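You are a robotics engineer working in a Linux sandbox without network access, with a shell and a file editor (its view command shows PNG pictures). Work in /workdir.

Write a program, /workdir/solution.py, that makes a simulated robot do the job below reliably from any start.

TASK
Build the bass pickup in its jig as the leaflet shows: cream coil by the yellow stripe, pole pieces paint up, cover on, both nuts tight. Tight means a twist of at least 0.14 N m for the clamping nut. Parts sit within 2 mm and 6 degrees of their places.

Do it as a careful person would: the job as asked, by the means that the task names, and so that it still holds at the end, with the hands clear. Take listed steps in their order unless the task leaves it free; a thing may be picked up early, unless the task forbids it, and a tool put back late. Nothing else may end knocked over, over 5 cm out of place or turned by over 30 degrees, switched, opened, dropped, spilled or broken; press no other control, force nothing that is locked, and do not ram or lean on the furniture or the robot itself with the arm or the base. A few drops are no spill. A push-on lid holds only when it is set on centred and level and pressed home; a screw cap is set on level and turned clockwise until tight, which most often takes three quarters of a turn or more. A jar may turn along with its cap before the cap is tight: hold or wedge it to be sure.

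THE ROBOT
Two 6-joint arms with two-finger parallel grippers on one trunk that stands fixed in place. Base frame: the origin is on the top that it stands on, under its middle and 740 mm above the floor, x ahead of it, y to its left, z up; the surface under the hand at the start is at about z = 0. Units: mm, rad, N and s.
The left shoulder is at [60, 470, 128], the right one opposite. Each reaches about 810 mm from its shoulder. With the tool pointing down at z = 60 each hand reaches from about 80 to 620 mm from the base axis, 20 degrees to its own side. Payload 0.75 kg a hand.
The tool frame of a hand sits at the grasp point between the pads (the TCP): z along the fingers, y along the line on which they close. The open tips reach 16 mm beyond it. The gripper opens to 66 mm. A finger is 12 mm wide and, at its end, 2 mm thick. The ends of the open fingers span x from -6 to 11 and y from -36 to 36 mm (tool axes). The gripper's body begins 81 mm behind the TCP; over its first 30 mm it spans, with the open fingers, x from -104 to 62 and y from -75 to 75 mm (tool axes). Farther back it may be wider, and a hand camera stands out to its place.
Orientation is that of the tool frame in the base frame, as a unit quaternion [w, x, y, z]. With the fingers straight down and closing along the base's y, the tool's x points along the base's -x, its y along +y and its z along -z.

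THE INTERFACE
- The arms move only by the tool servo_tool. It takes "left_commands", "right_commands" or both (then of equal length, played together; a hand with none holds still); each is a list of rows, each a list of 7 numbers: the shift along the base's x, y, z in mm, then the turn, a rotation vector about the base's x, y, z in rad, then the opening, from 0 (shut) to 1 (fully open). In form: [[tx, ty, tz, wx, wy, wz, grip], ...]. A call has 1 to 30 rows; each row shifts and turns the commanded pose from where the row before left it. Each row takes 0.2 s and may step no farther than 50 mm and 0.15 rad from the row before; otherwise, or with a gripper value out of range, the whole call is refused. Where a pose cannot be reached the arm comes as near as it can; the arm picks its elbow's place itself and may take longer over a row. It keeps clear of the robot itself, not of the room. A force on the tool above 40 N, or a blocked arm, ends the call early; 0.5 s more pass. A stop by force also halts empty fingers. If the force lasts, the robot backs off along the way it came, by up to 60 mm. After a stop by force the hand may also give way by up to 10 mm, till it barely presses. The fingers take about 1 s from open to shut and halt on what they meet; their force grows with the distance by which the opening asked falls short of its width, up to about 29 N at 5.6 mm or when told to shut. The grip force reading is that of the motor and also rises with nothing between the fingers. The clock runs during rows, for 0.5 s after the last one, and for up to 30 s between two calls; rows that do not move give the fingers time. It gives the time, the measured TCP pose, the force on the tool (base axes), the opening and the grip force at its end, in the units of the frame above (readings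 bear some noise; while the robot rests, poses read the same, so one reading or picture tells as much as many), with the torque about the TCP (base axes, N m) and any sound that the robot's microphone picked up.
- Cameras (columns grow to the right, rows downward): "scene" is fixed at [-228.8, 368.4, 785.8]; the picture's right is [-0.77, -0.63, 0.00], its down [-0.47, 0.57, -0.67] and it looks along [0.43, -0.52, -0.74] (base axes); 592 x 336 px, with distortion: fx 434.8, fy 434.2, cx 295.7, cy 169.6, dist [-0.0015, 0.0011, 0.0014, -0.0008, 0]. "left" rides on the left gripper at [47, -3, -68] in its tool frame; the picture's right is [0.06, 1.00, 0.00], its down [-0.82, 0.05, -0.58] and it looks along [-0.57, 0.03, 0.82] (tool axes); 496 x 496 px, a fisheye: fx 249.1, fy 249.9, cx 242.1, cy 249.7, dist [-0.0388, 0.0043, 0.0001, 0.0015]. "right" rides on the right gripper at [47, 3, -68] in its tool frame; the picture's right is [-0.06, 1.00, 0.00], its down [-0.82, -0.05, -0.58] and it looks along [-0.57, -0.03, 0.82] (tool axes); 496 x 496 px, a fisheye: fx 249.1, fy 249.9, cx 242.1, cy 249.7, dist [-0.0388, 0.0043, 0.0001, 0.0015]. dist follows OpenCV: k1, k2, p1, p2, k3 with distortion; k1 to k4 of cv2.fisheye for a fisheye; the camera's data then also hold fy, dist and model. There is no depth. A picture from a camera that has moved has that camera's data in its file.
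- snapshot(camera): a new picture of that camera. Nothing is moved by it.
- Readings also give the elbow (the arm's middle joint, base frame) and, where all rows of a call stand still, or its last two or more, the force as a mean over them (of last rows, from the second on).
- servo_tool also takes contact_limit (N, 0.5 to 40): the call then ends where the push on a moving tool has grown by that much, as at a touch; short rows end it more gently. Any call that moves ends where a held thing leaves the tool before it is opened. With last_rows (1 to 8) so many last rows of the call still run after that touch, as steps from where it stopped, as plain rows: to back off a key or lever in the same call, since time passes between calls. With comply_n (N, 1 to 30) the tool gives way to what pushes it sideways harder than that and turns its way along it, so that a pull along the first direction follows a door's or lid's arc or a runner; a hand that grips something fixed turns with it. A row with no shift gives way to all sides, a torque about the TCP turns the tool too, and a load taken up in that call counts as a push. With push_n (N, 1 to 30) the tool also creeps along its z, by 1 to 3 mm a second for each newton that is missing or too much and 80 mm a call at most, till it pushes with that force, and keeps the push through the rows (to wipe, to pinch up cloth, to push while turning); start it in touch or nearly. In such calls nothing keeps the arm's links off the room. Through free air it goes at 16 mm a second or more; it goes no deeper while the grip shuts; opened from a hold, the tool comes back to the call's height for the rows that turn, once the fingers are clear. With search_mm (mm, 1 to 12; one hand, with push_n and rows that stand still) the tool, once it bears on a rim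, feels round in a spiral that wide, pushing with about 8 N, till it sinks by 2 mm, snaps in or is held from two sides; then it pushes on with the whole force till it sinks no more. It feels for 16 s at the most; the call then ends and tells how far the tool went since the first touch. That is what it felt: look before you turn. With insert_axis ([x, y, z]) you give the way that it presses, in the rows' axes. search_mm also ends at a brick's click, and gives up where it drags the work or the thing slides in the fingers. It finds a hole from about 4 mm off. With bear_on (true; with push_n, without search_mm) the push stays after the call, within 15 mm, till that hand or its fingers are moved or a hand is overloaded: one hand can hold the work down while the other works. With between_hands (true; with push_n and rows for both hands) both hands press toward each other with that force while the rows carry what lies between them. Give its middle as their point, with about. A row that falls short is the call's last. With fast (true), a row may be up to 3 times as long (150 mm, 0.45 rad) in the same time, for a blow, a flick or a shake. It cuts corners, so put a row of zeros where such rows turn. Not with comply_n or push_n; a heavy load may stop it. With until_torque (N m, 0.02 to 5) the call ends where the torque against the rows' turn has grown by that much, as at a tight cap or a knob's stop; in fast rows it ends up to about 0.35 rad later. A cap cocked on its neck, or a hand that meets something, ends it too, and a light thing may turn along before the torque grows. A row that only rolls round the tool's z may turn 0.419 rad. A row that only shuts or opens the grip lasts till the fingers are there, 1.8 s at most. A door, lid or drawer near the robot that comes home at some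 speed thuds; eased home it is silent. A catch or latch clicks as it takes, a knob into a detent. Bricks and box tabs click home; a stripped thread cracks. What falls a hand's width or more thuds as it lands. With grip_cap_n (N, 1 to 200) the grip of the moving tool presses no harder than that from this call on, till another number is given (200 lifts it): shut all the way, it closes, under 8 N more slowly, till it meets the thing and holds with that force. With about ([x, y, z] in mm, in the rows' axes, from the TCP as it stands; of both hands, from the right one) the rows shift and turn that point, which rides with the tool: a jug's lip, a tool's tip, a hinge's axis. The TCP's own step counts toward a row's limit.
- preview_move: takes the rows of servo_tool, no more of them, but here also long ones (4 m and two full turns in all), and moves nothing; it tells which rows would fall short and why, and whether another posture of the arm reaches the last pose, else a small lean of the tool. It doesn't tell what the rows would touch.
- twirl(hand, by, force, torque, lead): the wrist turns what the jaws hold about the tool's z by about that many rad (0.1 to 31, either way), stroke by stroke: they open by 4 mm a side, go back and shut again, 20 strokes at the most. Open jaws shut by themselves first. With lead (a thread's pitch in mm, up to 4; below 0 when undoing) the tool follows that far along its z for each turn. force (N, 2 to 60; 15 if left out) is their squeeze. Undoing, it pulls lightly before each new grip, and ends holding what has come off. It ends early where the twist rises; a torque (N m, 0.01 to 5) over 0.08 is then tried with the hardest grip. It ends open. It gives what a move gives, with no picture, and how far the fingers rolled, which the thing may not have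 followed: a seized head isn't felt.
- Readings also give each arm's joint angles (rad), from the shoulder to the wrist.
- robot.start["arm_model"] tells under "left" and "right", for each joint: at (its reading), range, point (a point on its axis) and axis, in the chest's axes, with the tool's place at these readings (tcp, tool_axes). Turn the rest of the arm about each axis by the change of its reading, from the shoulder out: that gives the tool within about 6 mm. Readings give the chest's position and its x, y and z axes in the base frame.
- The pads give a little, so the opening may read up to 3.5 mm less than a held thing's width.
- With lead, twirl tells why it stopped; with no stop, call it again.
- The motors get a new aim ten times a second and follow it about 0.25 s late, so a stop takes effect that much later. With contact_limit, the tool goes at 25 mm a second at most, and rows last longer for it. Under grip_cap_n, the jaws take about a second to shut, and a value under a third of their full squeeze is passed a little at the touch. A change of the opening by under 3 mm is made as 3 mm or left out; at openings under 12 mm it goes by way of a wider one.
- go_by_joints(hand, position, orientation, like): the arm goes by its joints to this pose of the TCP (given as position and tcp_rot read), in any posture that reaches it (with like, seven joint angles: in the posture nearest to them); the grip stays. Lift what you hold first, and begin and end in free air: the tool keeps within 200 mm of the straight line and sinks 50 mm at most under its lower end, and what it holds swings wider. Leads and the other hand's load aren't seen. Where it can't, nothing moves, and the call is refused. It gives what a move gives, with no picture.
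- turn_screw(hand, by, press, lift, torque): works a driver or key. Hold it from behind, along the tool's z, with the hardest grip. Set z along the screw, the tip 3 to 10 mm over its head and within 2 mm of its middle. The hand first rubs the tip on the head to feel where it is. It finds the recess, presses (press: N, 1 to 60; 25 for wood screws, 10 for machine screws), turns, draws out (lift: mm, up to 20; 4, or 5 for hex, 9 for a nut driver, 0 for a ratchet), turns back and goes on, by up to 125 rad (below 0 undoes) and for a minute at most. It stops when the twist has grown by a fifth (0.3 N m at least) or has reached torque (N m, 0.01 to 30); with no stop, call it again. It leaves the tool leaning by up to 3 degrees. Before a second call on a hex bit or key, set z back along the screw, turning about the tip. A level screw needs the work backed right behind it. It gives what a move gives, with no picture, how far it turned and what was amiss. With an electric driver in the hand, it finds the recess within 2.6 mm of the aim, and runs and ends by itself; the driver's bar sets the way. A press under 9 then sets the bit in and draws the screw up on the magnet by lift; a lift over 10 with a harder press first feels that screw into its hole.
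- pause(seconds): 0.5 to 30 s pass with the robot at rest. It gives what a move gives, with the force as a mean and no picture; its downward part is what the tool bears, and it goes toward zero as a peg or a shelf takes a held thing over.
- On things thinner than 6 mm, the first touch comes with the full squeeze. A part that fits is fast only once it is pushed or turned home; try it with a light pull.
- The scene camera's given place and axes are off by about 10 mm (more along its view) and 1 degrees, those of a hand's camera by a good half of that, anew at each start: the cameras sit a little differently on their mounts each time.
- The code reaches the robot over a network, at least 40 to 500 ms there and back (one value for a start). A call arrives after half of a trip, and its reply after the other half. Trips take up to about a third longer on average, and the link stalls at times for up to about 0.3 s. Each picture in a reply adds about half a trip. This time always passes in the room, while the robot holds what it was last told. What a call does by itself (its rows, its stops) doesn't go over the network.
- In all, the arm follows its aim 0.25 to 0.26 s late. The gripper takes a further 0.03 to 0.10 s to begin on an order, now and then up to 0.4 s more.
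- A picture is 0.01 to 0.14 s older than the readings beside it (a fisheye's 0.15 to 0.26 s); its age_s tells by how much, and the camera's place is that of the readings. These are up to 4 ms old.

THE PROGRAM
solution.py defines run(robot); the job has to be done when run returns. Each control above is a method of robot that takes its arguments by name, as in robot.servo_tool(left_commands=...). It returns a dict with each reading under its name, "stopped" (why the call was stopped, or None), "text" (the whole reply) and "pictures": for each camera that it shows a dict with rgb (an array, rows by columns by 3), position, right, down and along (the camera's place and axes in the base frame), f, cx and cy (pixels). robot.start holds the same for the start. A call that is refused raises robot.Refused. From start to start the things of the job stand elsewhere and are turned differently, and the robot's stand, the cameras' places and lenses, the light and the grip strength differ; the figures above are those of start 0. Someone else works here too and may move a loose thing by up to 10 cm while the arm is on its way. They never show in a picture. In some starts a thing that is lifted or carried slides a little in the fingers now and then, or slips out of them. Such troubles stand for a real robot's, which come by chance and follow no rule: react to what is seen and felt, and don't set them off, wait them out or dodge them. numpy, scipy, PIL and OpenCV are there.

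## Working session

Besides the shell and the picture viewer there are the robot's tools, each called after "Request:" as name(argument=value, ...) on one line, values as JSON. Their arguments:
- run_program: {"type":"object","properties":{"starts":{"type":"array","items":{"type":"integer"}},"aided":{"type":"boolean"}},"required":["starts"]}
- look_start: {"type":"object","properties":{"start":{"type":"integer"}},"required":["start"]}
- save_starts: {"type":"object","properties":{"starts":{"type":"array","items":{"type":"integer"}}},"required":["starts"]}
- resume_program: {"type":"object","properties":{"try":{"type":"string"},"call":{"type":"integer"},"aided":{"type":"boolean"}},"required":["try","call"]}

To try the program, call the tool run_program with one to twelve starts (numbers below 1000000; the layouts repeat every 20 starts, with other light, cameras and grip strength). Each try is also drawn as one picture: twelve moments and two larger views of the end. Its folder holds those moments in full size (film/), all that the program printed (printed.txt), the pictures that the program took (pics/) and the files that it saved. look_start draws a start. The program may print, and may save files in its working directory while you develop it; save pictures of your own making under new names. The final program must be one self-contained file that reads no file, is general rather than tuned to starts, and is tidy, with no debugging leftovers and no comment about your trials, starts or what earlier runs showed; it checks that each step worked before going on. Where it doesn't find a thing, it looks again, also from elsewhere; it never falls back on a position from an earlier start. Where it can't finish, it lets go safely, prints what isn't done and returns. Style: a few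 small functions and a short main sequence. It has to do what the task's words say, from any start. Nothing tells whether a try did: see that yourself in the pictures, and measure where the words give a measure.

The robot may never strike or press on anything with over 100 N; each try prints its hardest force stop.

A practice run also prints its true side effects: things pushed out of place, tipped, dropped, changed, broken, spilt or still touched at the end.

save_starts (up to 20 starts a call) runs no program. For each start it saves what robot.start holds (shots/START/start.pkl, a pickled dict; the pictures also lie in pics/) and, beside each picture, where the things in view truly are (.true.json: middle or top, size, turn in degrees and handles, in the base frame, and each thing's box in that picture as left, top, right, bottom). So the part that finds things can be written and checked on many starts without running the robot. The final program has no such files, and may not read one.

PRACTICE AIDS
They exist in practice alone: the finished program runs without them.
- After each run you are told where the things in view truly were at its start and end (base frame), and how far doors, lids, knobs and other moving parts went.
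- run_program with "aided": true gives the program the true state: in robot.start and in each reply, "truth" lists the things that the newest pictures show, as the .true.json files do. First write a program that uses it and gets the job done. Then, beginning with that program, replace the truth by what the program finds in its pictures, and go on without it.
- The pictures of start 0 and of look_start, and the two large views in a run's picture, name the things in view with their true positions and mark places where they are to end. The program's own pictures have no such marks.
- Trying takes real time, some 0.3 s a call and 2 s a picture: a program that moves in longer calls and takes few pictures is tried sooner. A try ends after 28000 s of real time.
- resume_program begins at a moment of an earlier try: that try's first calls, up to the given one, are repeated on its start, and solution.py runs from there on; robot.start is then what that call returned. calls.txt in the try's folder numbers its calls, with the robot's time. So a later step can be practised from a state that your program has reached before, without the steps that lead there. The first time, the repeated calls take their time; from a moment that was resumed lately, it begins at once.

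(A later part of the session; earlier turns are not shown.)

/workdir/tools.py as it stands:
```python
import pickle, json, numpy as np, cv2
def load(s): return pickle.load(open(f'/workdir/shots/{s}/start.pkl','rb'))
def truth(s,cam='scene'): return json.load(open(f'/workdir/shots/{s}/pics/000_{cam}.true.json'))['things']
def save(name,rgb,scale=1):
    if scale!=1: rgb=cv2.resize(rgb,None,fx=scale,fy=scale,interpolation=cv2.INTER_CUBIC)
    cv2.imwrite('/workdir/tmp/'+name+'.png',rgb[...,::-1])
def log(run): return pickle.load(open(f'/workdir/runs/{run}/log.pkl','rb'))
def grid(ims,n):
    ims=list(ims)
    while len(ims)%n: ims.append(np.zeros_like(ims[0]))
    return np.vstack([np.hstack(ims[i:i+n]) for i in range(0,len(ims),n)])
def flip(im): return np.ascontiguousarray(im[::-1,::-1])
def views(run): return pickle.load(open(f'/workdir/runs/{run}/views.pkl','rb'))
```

Request:
run_program(starts=[8,9,10,11,12,13,14,15,16,17,18,19])

```text
start 8: the program ran to its end; ended at 2390 s after 1259 calls; force stops 0; side effects: none; picture: runs/073_start8/film.png
truly, at the start (base frame, mm): pickup baseplate middle [283.0, 235.0, 18.0], turned -90.0 degrees; pickup coil middle [417.0, 2.0, 6.0], turned 115.0 degrees; pole piece middle [272.0, -190.0, 14.0], turned -90.0 degrees; pole piece middle [139.0, -233.0, 10.0], turned -138.0 degrees; pole piece middle [365.0, -195.0, 10.0], turned -155.0 degrees; pole piece middle [337.0, -353.0, 10.0], turned 80.0 degrees; pickup coil middle [386.0, 213.0, 6.0], turned -5.0 degrees; pole piece middle [76.0, -216.0, 10.0], turned -82.0 degrees; pole piece middle [221.0, -213.0, 10.0], turned -144.0 degrees; pole piece middle [412.0, -106.0, 10.0], turned 156.0 degrees; pole piece middle [182.0, -230.0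, 10.0], turned 100.0 degrees; pickup cover middle [497.0, 197.0, 10.0], turned 87.0 degrees; clamping nut middle [337.0, -148.0, 11.0], turned -106.0 degrees; clamping nut middle [386.0, -347.0, 11.0], turned -157.0 degrees; leaflet middle [619.0, -108.0, 133.0], turned -90.0 degrees
truly, at the end (base frame, mm): pickup baseplate middle [312.0, -1.0, 32.0], turned -90.0 degrees; pickup coil middle [296.0, -1.0, 36.0], turned 90.0 degrees; pole piece middle [296.0, -10.0, 40.0], turned -44.0 degrees; pole piece middle [176.0, -197.0, 10.0], turned 99.0 degrees; pole piece middle [295.0, 9.0, 40.0], turned 166.0 degrees; pole piece middle [295.0, -29.0, 40.0], turned 53.0 degrees; pickup coil middle [329.0, 0.0, 36.0], turned 90.0 degrees; pole piece middle [329.0, -10.0, 40.0], turned 122.0 degrees; pole piece middle [328.0, -29.0, 40.0], turned 119.0 degrees; pole piece middle [328.0, 9.0, 40.0], turned 135.0 degrees; pole piece middle [329.0, 28.0, 40.0], turned -60.0 degrees; pickup cover middle [497.0, 197.0, 10.0], turned 87.0 degrees; clamping nut middle [337.0, -148.0, 11.0], turned -108.0 degrees; clamping nut middle [386.0, -347.0, 11.0], turned -157.0 degrees
Mishap on trying to fit a blue pole: chaos: dropped blue
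Mishap on trying to fit a red pole: chaos: dropped red
Mishap on trying to fit a red pole: chaos: dropped red
Mishap on trying to fit a red pole: no red part is in sight
Mishap on trying to fit a red pole: no red part is in sight
Mishap on trying to fit a red pole: no red part is in sight
Mishap on trying to fit a red pole: no red part is in sight
Mishap on trying to fit a red pole: no red part is in sight
Mishap on trying to fit a red pole: no red part is in sight
Mishap on trying to fit a red pole: no red part is in sight
Mishap on trying to fit a red pole: no red part is in sight
Not done: fit a red pole, fit a cover, fit a nut, fit a nut, tighten a nut, tighten a nut

start 9: the program ran to its end; ended at 2115 s after 1196 calls; force stops 0; side effects: none; picture: runs/073_start9/film.png
truly, at the start (base frame, mm): pickup baseplate middle [133.0, 235.0, 18.0], turned -90.0 degrees; pickup coil middle [80.0, 51.0, 6.0], turned 82.0 degrees; pole piece middle [154.0, -190.0, 14.0], turned -166.0 degrees; pole piece middle [97.0, -223.0, 10.0], turned -22.0 degrees; pole piece middle [-32.0, -101.0, 10.0], turned -162.0 degrees; pole piece middle [154.0, -280.0, 14.0], turned -90.0 degrees; pickup coil middle [178.0, 349.0, 6.0], turned -5.0 degrees; pole piece middle [133.0, -104.0, 10.0], turned 35.0 degrees; pole piece middle [23.0, -165.0, 10.0], turned 82.0 degrees; pole piece middle [207.0, -146.0, 10.0], turned 40.0 degrees; pole piece middle [41.0, -216.0, 10.0], turned -20.0 degrees; pickup cover middle [304.0, 224.0, 10.0], turned 95.0 degrees; clamping nut middle [266.0, -142.0, 11.0], turned -102.0 degrees; clamping nut middle [369.0, -278.0, 11.0], turned 75.0 degrees; leaflet middle [475.0, -20.0, 133.0], turned -94.0 degrees
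truly, at the end (base frame, mm): pickup baseplate middle [163.0, 0.0, 32.0], turned -90.0 degrees; pickup coil middle [146.0, 0.0, 36.0], turned 90.0 degrees; pole piece middle [146.0, -29.0, 40.0], turned -122.0 degrees; pole piece middle [146.0, 9.0, 40.0], turned 45.0 degrees; pole piece middle [146.0, -10.0, 40.0], turned 57.0 degrees; pole piece middle [146.0, 28.0, 40.0], turned 57.0 degrees; pickup coil middle [179.0, 0.0, 36.0], turned 90.0 degrees; pole piece middle [179.0, 28.0, 40.0], turned 43.0 degrees; pole piece middle [179.0, 9.0, 40.0], turned 138.0 degrees; pole piece middle [179.0, -29.0, 40.0], turned 55.0 degrees; pole piece middle [179.0, -10.0, 40.0], turned 14.0 degrees; pickup cover middle [163.0, -1.0, 40.0], turned 90.0 degrees; clamping nut middle [163.0, 63.0, 48.0], turned -47.0 degrees; clamping nut middle [163.0, -63.0, 48.0], turned -21.0 degrees
Mishap on trying to fit a cream coil: chaos: dropped cream
Mishap on trying to fit a red pole: chaos: dropped red
Mishap on trying to fit a red pole: the pole is no longer where it was
Mishap on trying to fit a red pole: chaos: dropped red

start 10: the program ran to its end; ended at 2966 s after 1454 calls; force stops 0; side effects: none; picture: runs/073_start10/film.png
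truly, at the start (base frame, mm): pickup baseplate middle [133.0, 185.0, 18.0], turned -90.0 degrees; pickup coil middle [206.0, 109.0, 6.0], turned -131.0 degrees; pole piece middle [36.0, -207.0, 10.0], turned -116.0 degrees; pole piece middle [191.0, -404.0, 10.0], turned 70.0 degrees; pole piece middle [9.0, -289.0, 10.0], turned -138.0 degrees; pickup coil middle [175.0, 325.0, 6.0], turned -117.0 degrees; pole piece middle [47.0, -270.0, 10.0], turned 28.0 degrees; pole piece middle [236.0, -296.0, 10.0], turned -121.0 degrees; pole piece middle [63.0, -62.0, 10.0], turned -147.0 degrees; pole piece middle [183.0, -289.0, 10.0], turned 154.0 degrees; pickup cover middle [348.0, 212.0, 10.0], turned 59.0 degrees; clamping nut middle [261.0, -224.0, 11.0], turned -135.0 degrees; clamping nut middle [254.0, -345.0, 11.0], turned 103.0 degrees; leaflet middle [406.0, -102.0, 133.0], turned -89.0 degrees
truly, at the end (base frame, mm): pickup baseplate middle [162.0, -50.0, 32.0], turned -90.0 degrees; pole piece middle [146.0, -79.0, 40.0], turned -118.0 degrees; pole piece middle [146.0, -41.0, 40.0], turned 121.0 degrees; pole piece middle [146.0, -22.0, 40.0], turned -73.0 degrees; pole piece middle [146.0, -60.0, 40.0], turned -158.0 degrees; pole piece middle [179.0, -41.0, 40.0], turned 55.0 degrees; pole piece middle [179.0, -79.0, 40.0], turned -165.0 degrees; pole piece middle [179.0, -22.0, 40.0], turned -46.0 degrees; pole piece middle [178.0, -60.0, 40.0], turned 72.0 degrees; pickup cover middle [163.0, -51.0, 40.0], turned 90.0 degrees; clamping nut middle [163.0, 13.0, 48.0], turned -173.0 degrees; clamping nut middle [163.0, -113.0, 48.0], turned -140.0 degrees; leaflet middle [406.0, -102.0, 133.0], turned -89.0 degrees
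Mishap on trying to fit a blue pole: chaos: dropped blue
Mishap on trying to fit a red pole: chaos: dropped red
Mishap on trying to fit a red pole: chaos: dropped red
Mishap on trying to fit a nut: chaos: dropped nut
Mishap on trying to fit a nut: chaos: dropped nut
Mishap on trying to fit a nut: chaos: dropped nut

start 11: the program ran to its end; ended at 1781 s after 972 calls; force stops 0; side effects: none; picture: runs/073_start11/film.png
truly, at the start (base frame, mm): pickup baseplate middle [283.0, 235.0, 18.0], turned -90.0 degrees; pickup coil middle [441.0, 13.0, 6.0], turned -69.0 degrees; pole piece middle [197.0, -69.0, 10.0], turned 88.0 degrees; pole piece middle [125.0, -156.0, 10.0], turned -173.0 degrees; pole piece middle [329.0, -255.0, 10.0], turned -59.0 degrees; pole piece middle [362.0, -376.0, 10.0], turned 98.0 degrees; pickup coil middle [371.0, 249.0, 6.0], turned 139.0 degrees; pole piece middle [180.0, -234.0, 10.0], turned 0.0 degrees; pole piece middle [218.0, -371.0, 10.0], turned 95.0 degrees; pole piece middle [315.0, -160.0, 10.0], turned 151.0 degrees; pole piece middle [355.0, -190.0, 10.0], turned 139.0 degrees; pickup cover middle [467.0, 153.0, 10.0], turned -86.0 degrees; clamping nut middle [434.0, -138.0, 11.0], turned -4.0 degrees; clamping nut middle [383.0, -241.0, 11.0], turned -95.0 degrees; leaflet middle [641.0, 48.0, 133.0], turned -87.0 degrees
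truly, at the end (base frame, mm): pickup baseplate middle [313.0, 0.0, 32.0], turned -90.0 degrees; pickup coil middle [296.0, 1.0, 36.0], turned -90.0 degrees; pole piece middle [297.0, -9.0, 40.0], turned -41.0 degrees; pole piece middle [297.0, 10.0, 40.0], turned 70.0 degrees; pole piece middle [297.0, 29.0, 40.0], turned -161.0 degrees; pole piece middle [297.0, -28.0, 40.0], turned 101.0 degrees; pickup coil middle [330.0, 0.0, 36.0], turned 90.0 degrees; pole piece middle [330.0, -9.0, 40.0], turned -97.0 degrees; pole piece middle [330.0, 10.0, 40.0], turned -20.0 degrees; pole piece middle [330.0, 29.0, 40.0], turned 157.0 degrees; pole piece middle [330.0, -28.0, 40.0], turned -109.0 degrees; pickup cover middle [312.0, 0.0, 40.0], turned -90.0 degrees; clamping nut middle [313.0, 63.0, 48.0], turned 126.0 degrees; clamping nut middle [313.0, -63.0, 48.0], turned -22.0 degrees
Mishap on trying to fit a blue pole: chaos: dropped blue

start 12: the program ran to its end; ended at 1759 s after 991 calls; force stops 0; side effects: none; picture: runs/073_start12/film.png
truly, at the start (base frame, mm): pickup baseplate middle [283.0, 235.0, 18.0], turned -90.0 degrees; pickup coil middle [352.0, 172.0, 6.0], turned -69.0 degrees; pole piece middle [412.0, -97.0, 10.0], turned 144.0 degrees; pole piece middle [246.0, -242.0, 10.0], turned 145.0 degrees; pole piece middle [205.0, -210.0, 10.0], turned 39.0 degrees; pole piece middle [139.0, -162.0, 10.0], turned -112.0 degrees; pickup coil middle [363.0, 284.0, 6.0], turned -90.0 degrees; pole piece middle [375.0, -247.0, 10.0], turned -10.0 degrees; pole piece middle [222.0, -125.0, 10.0], turned -34.0 degrees; pole piece middle [174.0, -129.0, 10.0], turned 168.0 degrees; pole piece middle [270.0, -349.0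, 10.0], turned -80.0 degrees; pickup cover middle [444.0, 278.0, 10.0], turned -107.0 degrees; clamping nut middle [454.0, -198.0, 11.0], turned -70.0 degrees; leaflet middle [651.0, 27.0, 133.0], turned -89.0 degrees
truly, at the end (base frame, mm): pickup baseplate middle [313.0, 0.0, 32.0], turned -90.0 degrees; pickup coil middle [296.0, 0.0, 36.0], turned -90.0 degrees; pole piece middle [296.0, -10.0, 40.0], turned -161.0 degrees; pole piece middle [296.0, 28.0, 40.0], turned -78.0 degrees; pole piece middle [297.0, -29.0, 40.0], turned -15.0 degrees; pole piece middle [296.0, 9.0, 40.0], turned 119.0 degrees; pickup coil middle [329.0, 0.0, 36.0], turned 90.0 degrees; pole piece middle [330.0, -10.0, 40.0], turned -116.0 degrees; pole piece middle [330.0, 9.0, 40.0], turned -161.0 degrees; pole piece middle [329.0, 28.0, 40.0], turned 86.0 degrees; pole piece middle [330.0, -29.0, 40.0], turned -176.0 degrees; pickup cover middle [313.0, -1.0, 40.0], turned -90.0 degrees; clamping nut middle [313.0, 63.0, 48.0], turned 150.0 degrees; clamping nut middle [313.0, -63.0, 48.0], turned -17.0 degrees
Mishap on trying to fit a cream coil: chaos: dropped cream
Mishap on trying to fit a nut: chaos: dropped nut

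start 13: the program ran to its end; ended at 1571 s after 949 calls; force stops 0; side effects: none; picture: runs/073_start13/film.png
truly, at the start (base frame, mm): pickup baseplate middle [183.0, 235.0, 18.0], turned -90.0 degrees; pickup coil middle [390.0, 66.0, 6.0], turned 93.0 degrees; pole piece middle [6.0, -75.0, 10.0], turned -115.0 degrees; pole piece middle [139.0, -332.0, 10.0], turned 70.0 degrees; pole piece middle [126.0, -151.0, 10.0], turned 142.0 degrees; pole piece middle [263.0, -301.0, 10.0], turned -73.0 degrees; pickup coil middle [280.0, 338.0, 6.0], turned -108.0 degrees; pole piece middle [-2.0, -248.0, 10.0], turned 15.0 degrees; pole piece middle [234.0, -422.0, 10.0], turned -104.0 degrees; pole piece middle [204.0, -190.0, 14.0], turned -90.0 degrees; pole piece middle [31.0, -183.0, 10.0], turned -94.0 degrees; pickup cover middle [358.0, 225.0, 10.0], turned -86.0 degrees; clamping nut middle [231.0, -155.0, 11.0], turned -161.0 degrees; clamping nut middle [381.0, -170.0, 11.0], turned 134.0 degrees; leaflet middle [553.0, -35.0, 133.0], turned -95.0 degrees
truly, at the end (base frame, mm): pickup baseplate middle [213.0, -1.0, 32.0], turned -90.0 degrees; pickup coil middle [196.0, 0.0, 36.0], turned -90.0 degrees; pole piece middle [196.0, 28.0, 40.0], turned -108.0 degrees; pole piece middle [196.0, 9.0, 40.0], turned -77.0 degrees; pole piece middle [196.0, -10.0, 40.0], turned -167.0 degrees; pole piece middle [196.0, -29.0, 40.0], turned -56.0 degrees; pickup coil middle [229.0, -1.0, 36.0], turned -90.0 degrees; pole piece middle [229.0, -10.0, 40.0], turned 45.0 degrees; pole piece middle [229.0, 28.0, 40.0], turned 163.0 degrees; pole piece middle [229.0, 9.0, 40.0], turned -42.0 degrees; pole piece middle [229.0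, -29.0, 40.0], turned -88.0 degrees; pickup cover middle [275.0, 1.0, 29.0], turned -89.0 degrees; clamping nut middle [231.0, -155.0, 11.0], turned -161.0 degrees; clamping nut middle [381.0, -170.0, 11.0], turned 134.0 degrees
Mishap on trying to fit a cover: chaos: dropped cover
Mishap on trying to fit a cover: no cover part is in sight
Mishap on trying to fit a cover: no cover part is in sight
Mishap on trying to fit a cover: the fingers did not get down round the cover
Mishap on trying to fit a cover: no cover part is in sight
Mishap on trying to fit a cover: no cover part is in sight
Mishap on trying to fit a cover: no cover part is in sight
Mishap on trying to fit a cover: no cover part is in sight
Not done: fit a cover, fit a nut, fit a nut, tighten a nut, tighten a nut

start 14: the program ran to its end; ended at 1904 s after 1074 calls; force stops 0; side effects: none; picture: runs/073_start14/film.png
truly, at the start (base frame, mm): pickup baseplate middle [183.0, 285.0, 18.0], turned -90.0 degrees; pickup coil middle [302.0, 229.0, 6.0], turned 87.0 degrees; pole piece middle [143.0, -134.0, 10.0], turned -109.0 degrees; pole piece middle [70.0, -115.0, 10.0], turned -47.0 degrees; pole piece middle [71.0, 6.0, 10.0], turned 42.0 degrees; pole piece middle [204.0, -230.0, 14.0], turned -90.0 degrees; pickup coil middle [327.0, 424.0, 6.0], turned 15.0 degrees; pole piece middle [15.0, -79.0, 10.0], turned 154.0 degrees; pole piece middle [251.0, -277.0, 10.0], turned 167.0 degrees; pole piece middle [242.0, -76.0, 10.0], turned 123.0 degrees; pole piece middle [263.0, -140.0, 10.0], turned 147.0 degrees; pickup cover middle [439.0, 315.0, 10.0], turned -8.0 degrees; clamping nut middle [369.0, -69.0, 11.0], turned 95.0 degrees; clamping nut middle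 [311.0, -83.0, 11.0], turned 128.0 degrees; leaflet middle [522.0, -17.0, 133.0], turned -88.0 degrees
truly, at the end (base frame, mm): pickup baseplate middle [213.0, 50.0, 32.0], turned -90.0 degrees; pickup coil middle [197.0, 50.0, 36.0], turned -90.0 degrees; pole piece middle [197.0, 59.0, 40.0], turned -18.0 degrees; pole piece middle [197.0, 40.0, 40.0], turned -1.0 degrees; pole piece middle [197.0, 78.0, 40.0], turned -45.0 degrees; pole piece middle [197.0, 21.0, 40.0], turned -149.0 degrees; pickup coil middle [230.0, 50.0, 36.0], turned -90.0 degrees; pole piece middle [230.0, 78.0, 40.0], turned 133.0 degrees; pole piece middle [230.0, 21.0, 40.0], turned 67.0 degrees; pole piece middle [230.0, 59.0, 40.0], turned 16.0 degrees; pole piece middle [230.0, 40.0, 40.0], turned -165.0 degrees; pickup cover middle [213.0, 49.0, 40.0], turned 90.0 degrees; clamping nut middle [213.0, 113.0, 48.0], turned 125.0 degrees; clamping nut middle [213.0, -13.0, 48.0], turned 158.0 degrees
Mishap on trying to fit a cream coil: chaos: dropped cream
Mishap on trying to fit a cover: chaos: dropped cover
Mishap on trying to fit a nut: chaos: dropped nut

start 15: the program ran to its end; ended at 2127 s after 1053 calls; force stops 0; side effects: none; picture: runs/073_start15/film.png
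truly, at the start (base frame, mm): pickup baseplate middle [133.0, 235.0, 18.0], turned -90.0 degrees; pickup coil middle [325.0, 18.0, 6.0], turned -156.0 degrees; pole piece middle [180.0, -239.0, 10.0], turned -40.0 degrees; pole piece middle [106.0, -132.0, 10.0], turned -35.0 degrees; pole piece middle [73.0, -97.0, 10.0], turned 93.0 degrees; pole piece middle [154.0, -280.0, 14.0], turned -90.0 degrees; pickup coil middle [224.0, 252.0, 6.0], turned 65.0 degrees; pole piece middle [-18.0, -213.0, 10.0], turned 29.0 degrees; pole piece middle [202.0, -365.0, 10.0], turned -145.0 degrees; pole piece middle [96.0, -238.0, 10.0], turned 146.0 degrees; pole piece middle [47.0, -283.0, 10.0], turned 171.0 degrees; pickup cover middle [321.0, 248.0, 10.0], turned -70.0 degrees; clamping nut middle [295.0, -65.0, 11.0], turned 29.0 degrees; clamping nut middle [293.0, -212.0, 11.0], turned 169.0 degrees; leaflet middle [516.0, -78.0, 133.0], turned -88.0 degrees
truly, at the end (base frame, mm): pickup baseplate middle [163.0, 0.0, 32.0], turned -90.0 degrees; pickup coil middle [146.0, 0.0, 36.0], turned -90.0 degrees; pole piece middle [146.0, 28.0, 40.0], turned -102.0 degrees; pole piece middle [146.0, -29.0, 40.0], turned -30.0 degrees; pole piece middle [146.0, 9.0, 40.0], turned -132.0 degrees; pole piece middle [146.0, -10.0, 40.0], turned -48.0 degrees; pickup coil middle [179.0, 0.0, 36.0], turned 90.0 degrees; pole piece middle [179.0, -29.0, 40.0], turned 5.0 degrees; pole piece middle [179.0, 9.0, 40.0], turned 95.0 degrees; pole piece middle [179.0, 28.0, 40.0], turned -123.0 degrees; pole piece middle [179.0, -10.0, 40.0], turned -161.0 degrees; pickup cover middle [163.0, -1.0, 40.0], turned 90.0 degrees; clamping nut middle [163.0, 63.0, 48.0], turned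 -139.0 degrees; clamping nut middle [163.0, -63.0, 48.0], turned -178.0 degrees; leaflet middle [516.0, -78.0, 133.0], turned -88.0 degrees
Mishap on trying to fit a plate: chaos: dropped plate
Mishap on trying to fit a cover: chaos: dropped cover

start 16: the program ran to its end; ended at 3287 s after 1574 calls; force stops 0; side effects: none; picture: runs/073_start16/film.png
truly, at the start (base frame, mm): pickup baseplate middle [233.0, 235.0, 18.0], turned -90.0 degrees; pickup coil middle [281.0, 128.0, 6.0], turned -6.0 degrees; pole piece middle [148.0, -142.0, 10.0], turned 43.0 degrees; pole piece middle [128.0, -239.0, 10.0], turned -136.0 degrees; pickup coil middle [318.0, 220.0, 6.0], turned -52.0 degrees; pole piece middle [170.0, -52.0, 10.0], turned 35.0 degrees; pole piece middle [196.0, -260.0, 10.0], turned 158.0 degrees; pole piece middle [165.0, -183.0, 10.0], turned -71.0 degrees; pole piece middle [179.0, -296.0, 5.0], turned 95.0 degrees; pickup cover middle [436.0, 222.0, 10.0], turned -70.0 degrees; clamping nut middle [309.0, -162.0, 11.0], turned -76.0 degrees; clamping nut middle [314.0, -256.0, 11.0], turned -64.0 degrees; leaflet middle [496.0, -113.0, 133.0], turned -82.0 degrees
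truly, at the end (base frame, mm): pickup baseplate middle [263.0, 0.0, 32.0], turned -90.0 degrees; pickup coil middle [246.0, 0.0, 36.0], turned -90.0 degrees; pole piece middle [246.0, 9.0, 40.0], turned 19.0 degrees; pole piece middle [246.0, -10.0, 40.0], turned -161.0 degrees; pole piece middle [246.0, 28.0, 40.0], turned -17.0 degrees; pole piece middle [245.0, -29.0, 40.0], turned -137.0 degrees; pickup coil middle [279.0, 0.0, 36.0], turned -90.0 degrees; pole piece middle [279.0, 9.0, 40.0], turned -46.0 degrees; pole piece middle [279.0, -10.0, 40.0], turned -103.0 degrees; pole piece middle [279.0, -29.0, 40.0], turned -74.0 degrees; pole piece middle [279.0, 28.0, 40.0], turned 124.0 degrees; pickup cover middle [263.0, -1.0, 40.0], turned -90.0 degrees; clamping nut middle [263.0, 63.0, 48.0], turned -100.0 degrees; clamping nut middle [263.0, -63.0, 48.0], turned -19.0 degrees
Mishap on trying to fit a blue pole: chaos: dropped blue
Mishap on trying to fit a blue pole: chaos: dropped blue
Mishap on trying to fit a blue pole: chaos: dropped blue
Mishap on trying to fit a blue pole: chaos: dropped blue
Mishap on trying to fit a red pole: chaos: dropped red
Mishap on trying to fit a red pole: chaos: dropped red
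Mishap on trying to fit a red pole: chaos: dropped red
Mishap on trying to fit a nut: chaos: dropped nut

start 17: the program ran to its end; ended at 3558 s after 1645 calls; force stops 0; side effects: none; picture: runs/073_start17/film.png
truly, at the start (base frame, mm): pickup baseplate middle [233.0, 185.0, 18.0], turned -90.0 degrees; pickup coil middle [318.0, 106.0, 6.0], turned -90.0 degrees; pole piece middle [159.0, -153.0, 10.0], turned 87.0 degrees; pole piece middle [84.0, -276.0, 10.0], turned -96.0 degrees; pole piece middle [185.0, -67.0, 10.0], turned -26.0 degrees; pole piece middle [167.0, -343.0, 10.0], turned -109.0 degrees; pickup coil middle [173.0, 350.0, 6.0], turned -43.0 degrees; pole piece middle [138.0, -217.0, 10.0], turned -44.0 degrees; pole piece middle [222.0, -330.0, 14.0], turned -90.0 degrees; pole piece middle [201.0, -173.0, 10.0], turned -146.0 degrees; pole piece middle [43.0, -207.0, 10.0], turned 61.0 degrees; pickup cover middle [411.0, 109.0, 10.0], turned 92.0 degrees; clamping nut middle [292.0, -167.0, 11.0], turned 29.0 degrees; clamping nut middle [354.0, -315.0, 11.0], turned 74.0 degrees; leaflet middle [595.0, -57.0, 133.0], turned -97.0 degrees
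truly, at the end (base frame, mm): pickup baseplate middle [263.0, -50.0, 32.0], turned 90.0 degrees; pickup coil middle [247.0, -50.0, 36.0], turned -90.0 degrees; pole piece middle [247.0, -41.0, 40.0], turned -161.0 degrees; pole piece middle [247.0, -79.0, 40.0], turned -92.0 degrees; pole piece middle [247.0, -22.0, 40.0], turned 165.0 degrees; pole piece middle [247.0, -60.0, 40.0], turned -55.0 degrees; pickup coil middle [280.0, -50.0, 36.0], turned 90.0 degrees; pole piece middle [280.0, -79.0, 40.0], turned -49.0 degrees; pole piece middle [280.0, -60.0, 40.0], turned -32.0 degrees; pole piece middle [280.0, -22.0, 40.0], turned 75.0 degrees; pole piece middle [280.0, -41.0, 40.0], turned -32.0 degrees; pickup cover middle [263.0, -51.0, 40.0], turned 90.0 degrees; clamping nut middle [263.0, 13.0, 48.0], turned -153.0 degrees; clamping nut middle [263.0, -113.0, 48.0], turned -36.0 degrees
Mishap on trying to fit a plate: chaos: dropped plate
Mishap on trying to fit a plate: chaos: dropped plate
Mishap on trying to fit a plate: chaos: dropped plate
Mishap on trying to fit a plate: chaos: dropped plate
Mishap on trying to fit a blue pole: chaos: dropped blue
Mishap on trying to fit a blue pole: chaos: dropped blue
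Mishap on trying to fit a blue pole: chaos: dropped blue

start 18: the program ran to its end; ended at 2763 s after 1159 calls; force stops 0; side effects: none; picture: runs/073_start18/film.png
truly, at the start (base frame, mm): pickup baseplate middle [83.0, 235.0, 18.0], turned -90.0 degrees; pickup coil middle [208.0, 132.0, 6.0], turned 140.0 degrees; pole piece middle [-7.0, -145.0, 10.0], turned 33.0 degrees; pole piece middle [72.0, -250.0, 14.0], turned -90.0 degrees; pole piece middle [57.0, -140.0, 10.0], turned -86.0 degrees; pole piece middle [275.0, -179.0, 10.0], turned -154.0 degrees; pickup coil middle [170.0, 357.0, 6.0], turned 95.0 degrees; pole piece middle [104.0, -145.0, 5.0], turned -169.0 degrees; pole piece middle [-4.0, -344.0, 10.0], turned -124.0 degrees; pole piece middle [-68.0, -267.0, 10.0], turned -85.0 degrees; pickup cover middle [341.0, 244.0, 10.0], turned -135.0 degrees; clamping nut middle [275.0, -132.0, 11.0], turned 50.0 degrees; clamping nut middle [217.0, -267.0, 11.0], turned 177.0 degrees; leaflet middle [440.0, -74.0, 133.0], turned -96.0 degrees
truly, at the end (base frame, mm): pickup baseplate middle [113.0, 0.0, 32.0], turned -90.0 degrees; pickup coil middle [96.0, 0.0, 36.0], turned 90.0 degrees; pole piece middle [-7.0, -145.0, 10.0], turned 33.0 degrees; pole piece middle [72.0, -250.0, 14.0], turned -90.0 degrees; pole piece middle [57.0, -140.0, 10.0], turned -86.0 degrees; pole piece middle [275.0, -179.0, 10.0], turned -154.0 degrees; pickup coil middle [129.0, 1.0, 36.0], turned -90.0 degrees; pole piece middle [131.0, -167.0, 10.0], turned -176.0 degrees; pole piece middle [-9.0, -358.0, 5.0], turned 170.0 degrees; pole piece middle [129.0, -9.0, 40.0], turned -14.0 degrees; pickup cover middle [341.0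, 244.0, 10.0], turned -135.0 degrees; clamping nut middle [275.0, -132.0, 11.0], turned 50.0 degrees; clamping nut middle [217.0, -267.0, 11.0], turned 177.0 degrees; leaflet middle [440.0, -74.0, 133.0], turned -96.0 degrees
Mishap on trying to fit a blue pole: chaos: dropped blue
Mishap on trying to fit a blue pole: chaos: dropped blue
Mishap on trying to fit a blue pole: chaos: dropped blue
Mishap on trying to fit a blue pole: the fingers did not get down round the pole
Mishap on trying to fit a blue pole: right hand out of reach, approached as far as the arm can
Mishap on trying to fit a blue pole: right hand out of reach, approached as far as the arm can
Mishap on trying to fit a blue pole: right hand out of reach, approached as far as the arm can
Mishap on trying to fit a blue pole: right hand out of reach, approached as far as the arm can
Mishap on trying to fit a blue pole: right hand out of reach, approached as far as the arm can
Mishap on trying to fit a blue pole: right hand out of reach, approached as far as the arm can
Not done: fit a blue pole, fit a blue pole, fit a red pole, fit a red pole, fit a red pole, fit a red pole, fit a cover, fit a nut, fit a nut, tighten a nut, tighten a nut

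start 19: the program ran to its end; ended at 2991 s after 1397 calls; force stops 0; side effects: none; picture: runs/073_start19/film.png
truly, at the start (base frame, mm): pickup baseplate middle [283.0, 235.0, 18.0], turned -90.0 degrees; pickup coil middle [322.0, 141.0, 6.0], turned -175.0 degrees; pole piece middle [118.0, -61.0, 10.0], turned -114.0 degrees; pole piece middle [245.0, -282.0, 10.0], turned 17.0 degrees; pole piece middle [304.0, -220.0, 14.0], turned -90.0 degrees; pole piece middle [430.0, -214.0, 10.0], turned 26.0 degrees; pickup coil middle [418.0, 361.0, 6.0], turned 31.0 degrees; pole piece middle [245.0, -195.0, 10.0], turned -114.0 degrees; pole piece middle [133.0, -331.0, 10.0], turned -139.0 degrees; pole piece middle [147.0, -67.0, 10.0], turned 22.0 degrees; pole piece middle [247.0, -235.0, 10.0], turned 49.0 degrees; pickup cover middle [474.0, 260.0, 10.0], turned -17.0 degrees; clamping nut middle [407.0, -107.0, 11.0], turned -57.0 degrees; clamping nut middle [292.0, -394.0, 11.0], turned -78.0 degrees; leaflet middle [624.0, -78.0, 133.0], turned -100.0 degrees
truly, at the end (base frame, mm): pickup baseplate middle [313.0, 0.0, 32.0], turned -90.0 degrees; pickup coil middle [296.0, 0.0, 36.0], turned -90.0 degrees; pole piece middle [296.0, -10.0, 40.0], turned 137.0 degrees; pole piece middle [296.0, 9.0, 40.0], turned 146.0 degrees; pole piece middle [296.0, -29.0, 40.0], turned -105.0 degrees; pole piece middle [296.0, 28.0, 40.0], turned 120.0 degrees; pickup coil middle [329.0, 0.0, 36.0], turned 90.0 degrees; pole piece middle [329.0, 9.0, 40.0], turned 14.0 degrees; pole piece middle [329.0, 28.0, 40.0], turned -85.0 degrees; pole piece middle [329.0, -29.0, 40.0], turned -95.0 degrees; pole piece middle [329.0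, -10.0, 40.0], turned 168.0 degrees; pickup cover middle [313.0, -1.0, 40.0], turned -90.0 degrees; clamping nut middle [313.0, 63.0, 48.0], turned -55.0 degrees; clamping nut middle [313.0, -63.0, 48.0], turned -68.0 degrees
Mishap on trying to fit a blue pole: chaos: dropped blue
Mishap on trying to fit a red pole: the fingers did not get down round the pole
Mishap on trying to fit a red pole: the pole does not sit in its place
Mishap on trying to fit a red pole: chaos: dropped red
Mishap on trying to fit a nut: the fingers did not get down round the nut
```

```bash
cd /workdir && for d in runs/073_*; do echo "== $d $(tail -1 $d/calls.txt)"; cut -c1-130 $d/printed.txt; done
```

```text
== runs/073_start10 1454 2966.4 s servo_tool
Mishap on trying to fit a blue pole: chaos: dropped blue
Mishap on trying to fit a red pole: chaos: dropped red
Mishap on trying to fit a red pole: chaos: dropped red
Mishap on trying to fit a nut: chaos: dropped nut
Mishap on trying to fit a nut: chaos: dropped nut
Mishap on trying to fit a nut: chaos: dropped nut
== runs/073_start11 972 1781.2 s servo_tool
Mishap on trying to fit a blue pole: chaos: dropped blue
== runs/073_start12 991 1758.6 s servo_tool
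Mishap on trying to fit a cream coil: chaos: dropped cream
Mishap on trying to fit a nut: chaos: dropped nut
== runs/073_start13 949 1571.0 s servo_tool
Mishap on trying to fit a cover: chaos: dropped cover
Mishap on trying to fit a cover: no cover part is in sight
Mishap on trying to fit a cover: no cover part is in sight
Mishap on trying to fit a cover: the fingers did not get down round the cover
Mishap on trying to fit a cover: no cover part is in sight
Mishap on trying to fit a cover: no cover part is in sight
Mishap on trying to fit a cover: no cover part is in sight
Mishap on trying to fit a cover: no cover part is in sight
Not done: fit a cover, fit a nut, fit a nut, tighten a nut, tighten a nut
== runs/073_start14 1074 1903.7 s servo_tool
Mishap on trying to fit a cream coil: chaos: dropped cream
Mishap on trying to fit a cover: chaos: dropped cover
Mishap on trying to fit a nut: chaos: dropped nut
== runs/073_start15 1053 2127.3 s servo_tool
Mishap on trying to fit a plate: chaos: dropped plate
Mishap on trying to fit a cover: chaos: dropped cover
== runs/073_start16 1574 3287.2 s servo_tool
Mishap on trying to fit a blue pole: chaos: dropped blue
Mishap on trying to fit a blue pole: chaos: dropped blue
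Mishap on trying to fit a blue pole: chaos: dropped blue
Mishap on trying to fit a blue pole: chaos: dropped blue
Mishap on trying to fit a red pole: chaos: dropped red
Mishap on trying to fit a red pole: chaos: dropped red
Mishap on trying to fit a red pole: chaos: dropped red
Mishap on trying to fit a nut: chaos: dropped nut
== runs/073_start17 1645 3558.2 s servo_tool
Mishap on trying to fit a plate: chaos: dropped plate
Mishap on trying to fit a plate: chaos: dropped plate
Mishap on trying to fit a plate: chaos: dropped plate
Mishap on trying to fit a plate: chaos: dropped plate
Mishap on trying to fit a blue pole: chaos: dropped blue
Mishap on trying to fit a blue pole: chaos: dropped blue
Mishap on trying to fit a blue pole: chaos: dropped blue
== runs/073_start18 1159 2762.4 s servo_tool
Mishap on trying to fit a blue pole: chaos: dropped blue
Mishap on trying to fit a blue pole: chaos: dropped blue
Mishap on trying to fit a blue pole: chaos: dropped blue
Mishap on trying to fit a blue pole: the fingers did not get down round the pole
Mishap on trying to fit a blue pole: right hand out of reach, approached as far as the arm can
Mishap on trying to fit a blue pole: right hand out of reach, approached as far as the arm can
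Mishap on trying to fit a blue pole: right hand out of reach, approached as far as the arm can
Mishap on trying to fit a blue pole: right hand out of reach, approached as far as the arm can
Mishap on trying to fit a blue pole: right hand out of reach, approached as far as the arm can
Mishap on trying to fit a blue pole: right hand out of reach, approached as far as the arm can
Not done: fit a blue pole, fit a blue pole, fit a red pole, fit a red pole, fit a red pole, fit a red pole, fit a cover, fit a nut
== runs/073_start19 1397 2991.2 s servo_tool
Mishap on trying to fit a blue pole: chaos: dropped blue
Mishap on trying to fit a red pole: the fingers did not get down round the pole
Mishap on trying to fit a red pole: the pole does not sit in its place
Mishap on trying to fit a red pole: chaos: dropped red
Mishap on trying to fit a nut: the fingers did not get down round the nut
== runs/073_start8 1259 2390.0 s servo_tool
Mishap on trying to fit a blue pole: chaos: dropped blue
Mishap on trying to fit a red pole: chaos: dropped red
Mishap on trying to fit a red pole: chaos: dropped red
Mishap on trying to fit a red pole: no red part is in sight
Mishap on trying to fit a red pole: no red part is in sight
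Mishap on trying to fit a red pole: no red part is in sight
Mishap on trying to fit a red pole: no red part is in sight
Mishap on trying to fit a red pole: no red part is in sight
Mishap on trying to fit a red pole: no red part is in sight
Mishap on trying to fit a red pole: no red part is in sight
Mishap on trying to fit a red pole: no red part is in sight
Not done: fit a red pole, fit a cover, fit a nut, fit a nut, tighten a nut, tighten a nut
== runs/073_start9 1196 2115.2 s servo_tool
Mishap on trying to fit a cream coil: chaos: dropped cream
Mishap on trying to fit a red pole: chaos: dropped red
Mishap on trying to fit a red pole: the pole is no longer where it was
Mishap on trying to fit a red pole: chaos: dropped red
```

```bash
cd /workdir && grep -n "CHAOS\|TROUBLE\|checkpoint t\|FETCH" runs/073_start8/log.txt | cut -c1-150 | tail -26 | head -16; awk '/CHAOS red/{n++} n>=2' runs/073_start8/log.txt | grep -v "^ \[" | head -12 | cut -c1-250; echo; grep -v "^ \[\|   round\|   flat\|   off\|STOCK\|filled" runs/073_start18/log.txt | cut -c1-330 | tail -42
```

```text
481:FETCH red right 7.2 [ 363.32 -193.59    9.36] [-0.  0.  1.] to [294.89  -8.14  30.  ] lean 10
486:CHAOS red [ 343.34 -140.16   94.58]
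487:TROUBLE chaos: dropped red
488:checkpoint t525 call 525
548:FETCH red right 7.2 [ 137.64 -231.66    9.96] [-0.  0.  1.] to [294.89  -8.14  30.  ] lean 10
553:CHAOS red [ 185.43 -165.04   92.95]
554:TROUBLE chaos: dropped red
555:checkpoint t569 call 569
676:FETCH red right 7.5 [ 268.98 -187.57   14.  ] [ 0. -0.  1.] to [294.89  -8.14  30.  ] lean 10
716:FETCH red right 33.1 [ 381.1  -163.12    5.27] [ 0.8 -0.6  0. ] to [ 210. -200.    0.] lean 50
724:FETCH red right 7.6 [ 210.22 -198.1    10.  ] [0. 0. 1.] to [294.89  10.86  30.  ] lean 10
743:TROUBLE no red part is in sight
744:checkpoint t745 call 745
881:TROUBLE no red part is in sight
882:checkpoint t821 call 821
939:TROUBLE no red part is in sight
CHAOS red [ 185.43 -165.04   92.95]
TROUBLE chaos: dropped red
checkpoint t569 call 569
[114] [115] [116] [117]    round red 0 0 0.69 0.68 [[   1.     -0.      0.    269.71]
   round red 0.17 0.17 0.66 0.63 [[   1.      0.     -0.    269.97]
   round red 0.12 0.12 0.65 0.47 [[  -0.     -0.72   -0.69  280.78]
   round red 0.12 0.12 0.64 0.48 [[  -0.     -0.22   -0.98  284.62]
STOCK cover[495,198,10] nut~[383,-345,11] red~[381,-163,5] nut~[335,-146,11] red[270,-189,13]
[118] [119] [120] [121] [122] [123] [124] [125] [126] [127] [128] [129] [130] [131]    flat cover cover 1.08 0.98 [494.74 197.7    0.  ] [[ -1.    -0.04   0.   494.74]
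   round red 0 0 0.66 0.77 [[   1.      0.      0.    268.98]
   round red 0.12 0.12 0.62 0.59 [[  -0.      0.79   -0.61  280.09]
   round red 0.12 0.12 0.63 0.58 [[  -0.      0.87   -0.5   278.13]

STOP right [  26.72 -332.43   91.59] ["right hand out of reach, approached as far as the arm can: row 20 (row 20: the arm would meet the robot's body; short by 6.0 mm and 0.087 rad)"]
TROUBLE right hand out of reach, approached as far as the arm can
checkpoint t682 call 682
[155] seated blue 0.24 9 [-0.   0.1 -0.7 -0.   0.   0. ]
[156] seated blue 0.35 14 [-0.3  0.2  1.1 -0.  -0.   0. ]
[157] seated blue 0.26 10 [-0.2 -0.2  0.4  0.  -0.  -0. ]
FETCH blue right 64.2 [ -10.69 -357.26    4.51] [-0.11 -0.99 -0.  ] to [ 245.   -311.34    4.55] lean 45
ODD 772 right hand out of reach, approached as far as the arm can row 19 (row 19: the arm would meet the robot's body; short by 3.0 mm and 0.052 rad)
STOP right [  28.24 -332.84   91.5 ] ["right hand out of reach, approached as far as the arm can: row 19 (row 19: the arm would meet the robot's body; short by 3.0 mm and 0.052 rad)"]
TROUBLE right hand out of reach, approached as far as the arm can
checkpoint t773 call 773
[178] seated blue 0.32 12 [-0.   0.2 -0.7 -0.  -0.   0. ]
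[179] seated blue 0.20 8 [-0.3  0.2  1.2 -0.  -0.   0. ]
[180] seated blue 0.16 6 [-0.  -0.1  0.5  0.  -0.   0. ]
FETCH blue right 64.2 [ -10.74 -356.96    4.56] [-0.1 -1.  -0. ] to [ 245.   -311.34    4.55] lean 45
ODD 868 right hand out of reach, approached as far as the arm can row 20 (row 20: the arm would meet the robot's body; short by 7.0 mm and 0.087 rad)
STOP right [  26.93 -332.71   92.14] ["right hand out of reach, approached as far as the arm can: row 20 (row 20: the arm would meet the robot's body; short by 7.0 mm and 0.087 rad)"]
TROUBLE right hand out of reach, approached as far as the arm can
checkpoint t869 call 869
[202] seated blue 0.37 14 [-0.   0.2 -0.8 -0.  -0.   0. ]
[203] seated blue 0.15 6 [-0.2  0.2  1.3 -0.  -0.  -0. ]
[204] seated blue 0.26 10 [-0.2 -0.1  0.1  0.  -0.  -0. ]
FETCH blue right 64.3 [ -10.77 -357.06    4.52] [-0.07 -1.   -0.  ] to [ 245.   -311.34    4.55] lean 45
ODD 969 right hand out of reach, approached as far as the arm can row 20 (row 20: the arm would meet the robot's body; short by 7.0 mm and 0.087 rad)
STOP right [  26.54 -333.66   91.24] ["right hand out of reach, approached as far as the arm can: row 20 (row 20: the arm would meet the robot's body; short by 7.0 mm and 0.087 rad)"]
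TROUBLE right hand out of reach, approached as far as the arm can
checkpoint t970 call 970
[224] seated blue 0.34 13 [-0.   0.1 -0.6 -0.   0.   0. ]
[225] seated blue 0.30 12 [-0.4  0.3  1.2 -0.  -0.   0. ]
[226] seated blue 0.29 11 [-0.1 -0.1  0.1  0.  -0.  -0. ]
FETCH blue right 64.5 [ -10.94 -356.96    4.35] [-0.09 -1.   -0.  ] to [ 245.   -311.34    4.55] lean 45
ODD 1060 right hand out of reach, approached as far as the arm can row 20 (row 20: the arm would meet the robot's body; short by 7.0 mm and 0.087 rad)
STOP right [  26.14 -333.66   91.57] ["right hand out of reach, approached as far as the arm can: row 20 (row 20: the arm would meet the robot's body; short by 7.0 mm and 0.087 rad)"]
TROUBLE right hand out of reach, approached as far as the arm can
checkpoint t1061 call 1061
[246] seated blue 0.26 10 [-0.   0.  -0.6  0.   0.  -0. ]
[247] seated blue 0.28 11 [-0.3  0.3  1.6 -0.  -0.  -0. ]
[248] seated blue 0.24 9 [-0.1 -0.1  0.   0.  -0.  -0. ]
FETCH blue right 63.6 [ -10.63 -357.19    4.51] [-0.12 -0.99  0.  ] to [ 245.   -311.34    4.55] lean 45
ODD 1153 right hand out of reach, approached as far as the arm can row 19 (row 19: the arm would meet the robot's body; short by 4.0 mm and 0.052 rad)
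STOP right [  28.51 -332.68   92.23] ["right hand out of reach, approached as far as the arm can: row 19 (row 19: the arm would meet the robot's body; short by 4.0 mm and 0.052 rad)"]
TROUBLE right hand out of reach, approached as far as the arm can
```

```bash
cd /workdir && awk '/CHAOS cover/{n++} n>=1' runs/073_start13/log.txt | grep -v "^ \[\|   round\|on edge" | cut -c1-150 | head -70
```

```text
CHAOS cover [232.34  -2.62  89.22]
TROUBLE chaos: dropped cover
checkpoint t491 call 491
[94] [95] [96] [97]    flat cover cover 0.88 0.98 [236.24   2.03  29.31] [[ -0.84  -0.     0.54 236.24]
STOCK nut~[374,-168,11] nut~[225,-154,11] cover[241,2,37]
[98] seated cover 0.45 55 [-0.6  0.4  0.5  1.4 -0.7  0.1]
   off [0.85 0.45 2.37] jig 0.96 172 
[99] seated cover 0.46 44 [ 0.3  0.2 -0.4  0.7  1.  -0. ]
   off [0.7  0.2  1.45] jig 0.85 158 
[100] seated cover 0.45 46 [ 0.  -0.1  0.2 -0.6 -0.4 -0.1]
   off [0.18 0.16 1.04] jig 0.79 151 
[101] [102] [103] [104]    flat cover cover 0.2 0.98 [240.12 -18.92  23.15] [[  1.    -0.04   0.05 240.12]
   flat cover cover 0.25 0.98 [238.84   1.68  22.47] [[ -0.99   0.01   0.13 238.84]
   flat cover cover 0.3 0.89 [240.47  26.4   15.92] [[ -1.    -0.     0.03 240.47]
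   flat cover cover 0.43 0.98 [246.57  -0.77   6.51] [[ -0.98  -0.    -0.19 246.57]
STOCK nut~[374,-168,11] nut~[225,-154,11]
TROUBLE no cover part is in sight
checkpoint t540 call 540
[105] [106] [107] [108]    flat cover cover 0.78 0.98 [236.25   1.03  29.62] [[ -0.84  -0.     0.54 236.25]
   flat cover cover 0.21 0.76 [240.86  18.45   0.  ] [[ -1.    -0.08   0.   240.86]
   flat cover cover 0.38 0.89 [242.18  -6.55   0.  ] [[ -1.     0.     0.   242.18]
   flat cover cover 0.78 0.98 [236.25   1.03  29.6 ] [[ -0.84  -0.     0.54 236.25]
STOCK nut~[374,-168,11] nut~[225,-154,11] cover[241,1,38]
[109] seated cover 0.41 49 [-0.3  0.4  0.3  1.5 -1.2  0.1]
   off [0.87 0.51 2.36] jig 0.96 174 
[110] seated cover 0.48 42 [ 0.5 -0.2  0.2  0.7  0.9  0.1]
   off [0.87 0.49 1.27] jig 0.84 157 
[111] seated cover 0.47 39 [ 0.2  0.1 -0.2 -1.1 -0.4  0. ]
   off [0.22 0.47 1.68] jig 0.78 149 
[112] [113] [114] [115]    flat cover cover 0.26 0.98 [241.32  -1.49  26.73] [[  1.    -0.03   0.01 241.32]
   flat cover cover 0.18 0.98 [240.54  23.63  25.61] [[  1.     0.02   0.09 240.54]
   flat cover cover 0.23 0.96 [239.32 -24.84  18.72] [[  0.98  -0.04   0.17 239.32]
   flat cover cover 0.3 0.88 [247.5  -32.01   0.  ] [[ -1.    -0.02   0.   247.5 ]
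STOCK nut~[374,-168,11] nut~[225,-154,11]
TROUBLE no cover part is in sight
checkpoint t587 call 587
[116] [117] [118] [119]    flat cover cover 0.81 0.98 [236.21   0.94  29.21] [[ -0.84  -0.     0.54 236.21]
   flat cover cover 0.3 0.98 [238.86  19.87  20.08] [[ -0.99  -0.04   0.12 238.86]
   flat cover cover 0.28 0.98 [237.58 -15.21  23.21] [[  0.99   0.     0.14 237.58]
   flat cover cover 0.34 0.98 [242.   -25.78   0.  ] [[ -1.    -0.     0.   242.  ]
STOCK nut~[374,-168,11] nut~[225,-154,11] cover[241,1,37]
[120] seated cover 0.45 54 [-0.5  0.5  0.3  1.3 -1.   0.1]
   off [0.9  0.51 2.18] jig 0.98 177 
[121] seated cover 0.43 37 [ 0.5 -0.   0.4  0.2  0.6  0.1]
   off [0.77 0.1  0.95] jig 0.84 157 
[122] seated cover 0.44 43 [ 0.  -0.1  0.4 -0.4 -0.2 -0. ]
   off [0.06 0.11 0.97] jig 0.81 153 
[123] [124] [125] [126]    flat cover cover 0.27 0.98 [239.05   1.19  28.59] [[ -0.93  -0.03   0.37 239.05]
   flat cover cover 0.2 0.89 [241.71  19.35   0.  ] [[  1.     0.05   0.   241.71]
   flat cover cover 0.21 0.98 [239.9   -0.79  24.28] [[ -1.     0.06   0.07 239.9 ]
   flat cover cover 0.82 0.98 [236.75   1.27  29.51] [[ -0.84  -0.     0.54 236.75]
STOCK nut~[374,-168,11] nut~[225,-154,11] cover[242,1,38]
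FETCH cover left 3.5 [241.93   1.28  37.53] [0.54 0.   0.84] to [206.15   0.68  30.  ] lean 36
[127] track cover 0.75 172 [0.4 1.3 1.2 0.3 0.9 0. ]
   filled 0.63
[128] track cover 0.82 191 [ 0.  -0.2  0.1 -0.1  0.   0. ]
   filled 0.7
TROUBLE the fingers did not get down round the cover
checkpoint t646 call 646
[129] [130] [131] [132]    flat cover cover 0.32 0.98 [270.08  -4.69   0.  ] [[ -1.     0.03   0.   270.08]
   flat cover cover 0.26 0.98 [267.53  -1.31   0.  ] [[ -0.98   0.2    0.   267.53]
   flat cover cover 0.27 0.91 [274.86 -17.46   0.  ] [[ -0.99   0.13   0.   274.86]
   flat cover cover 0.38 0.98 [269.21  -4.46   0.  ] [[ -1.    -0.01   0.   269.21]
STOCK nut~[374,-168,11] nut~[225,-154,11]
[133] [134] [135] [136] [137] [138] [139] [140] [141] [142] [143] [144] [145] [146]    flat cover cover 0.4 0.98 [260.28   5.39  17.37] [[ -0.87   0.0
   flat cover cover 0.4 0.79 [281.01   3.11   0.  ] [[ -1.    -0.09   0.   281.01]
   flat cover cover 0.37 0.75 [492.28 131.69   0.  ] [[  1.     0.05   0.   492.28]
   flat cover cover 0.42 0.61 [282.45 -11.43   0.  ] [[ -1.    -0.02   0.   282.45]
STOCK nut~[224,-154,11] nut~[375,-168,11]
[147] seated cover 0.49 51 [-0.1  0.3  0.1  1.4 -0.3  0.1]
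```

```bash
cd /workdir && python show.py 073_start13 101,102,128,129,130,131 && cp tmp/s.png tmp/s13.png && python show.py 073_start8 114,115,116,117
```

```text
(no output)
```

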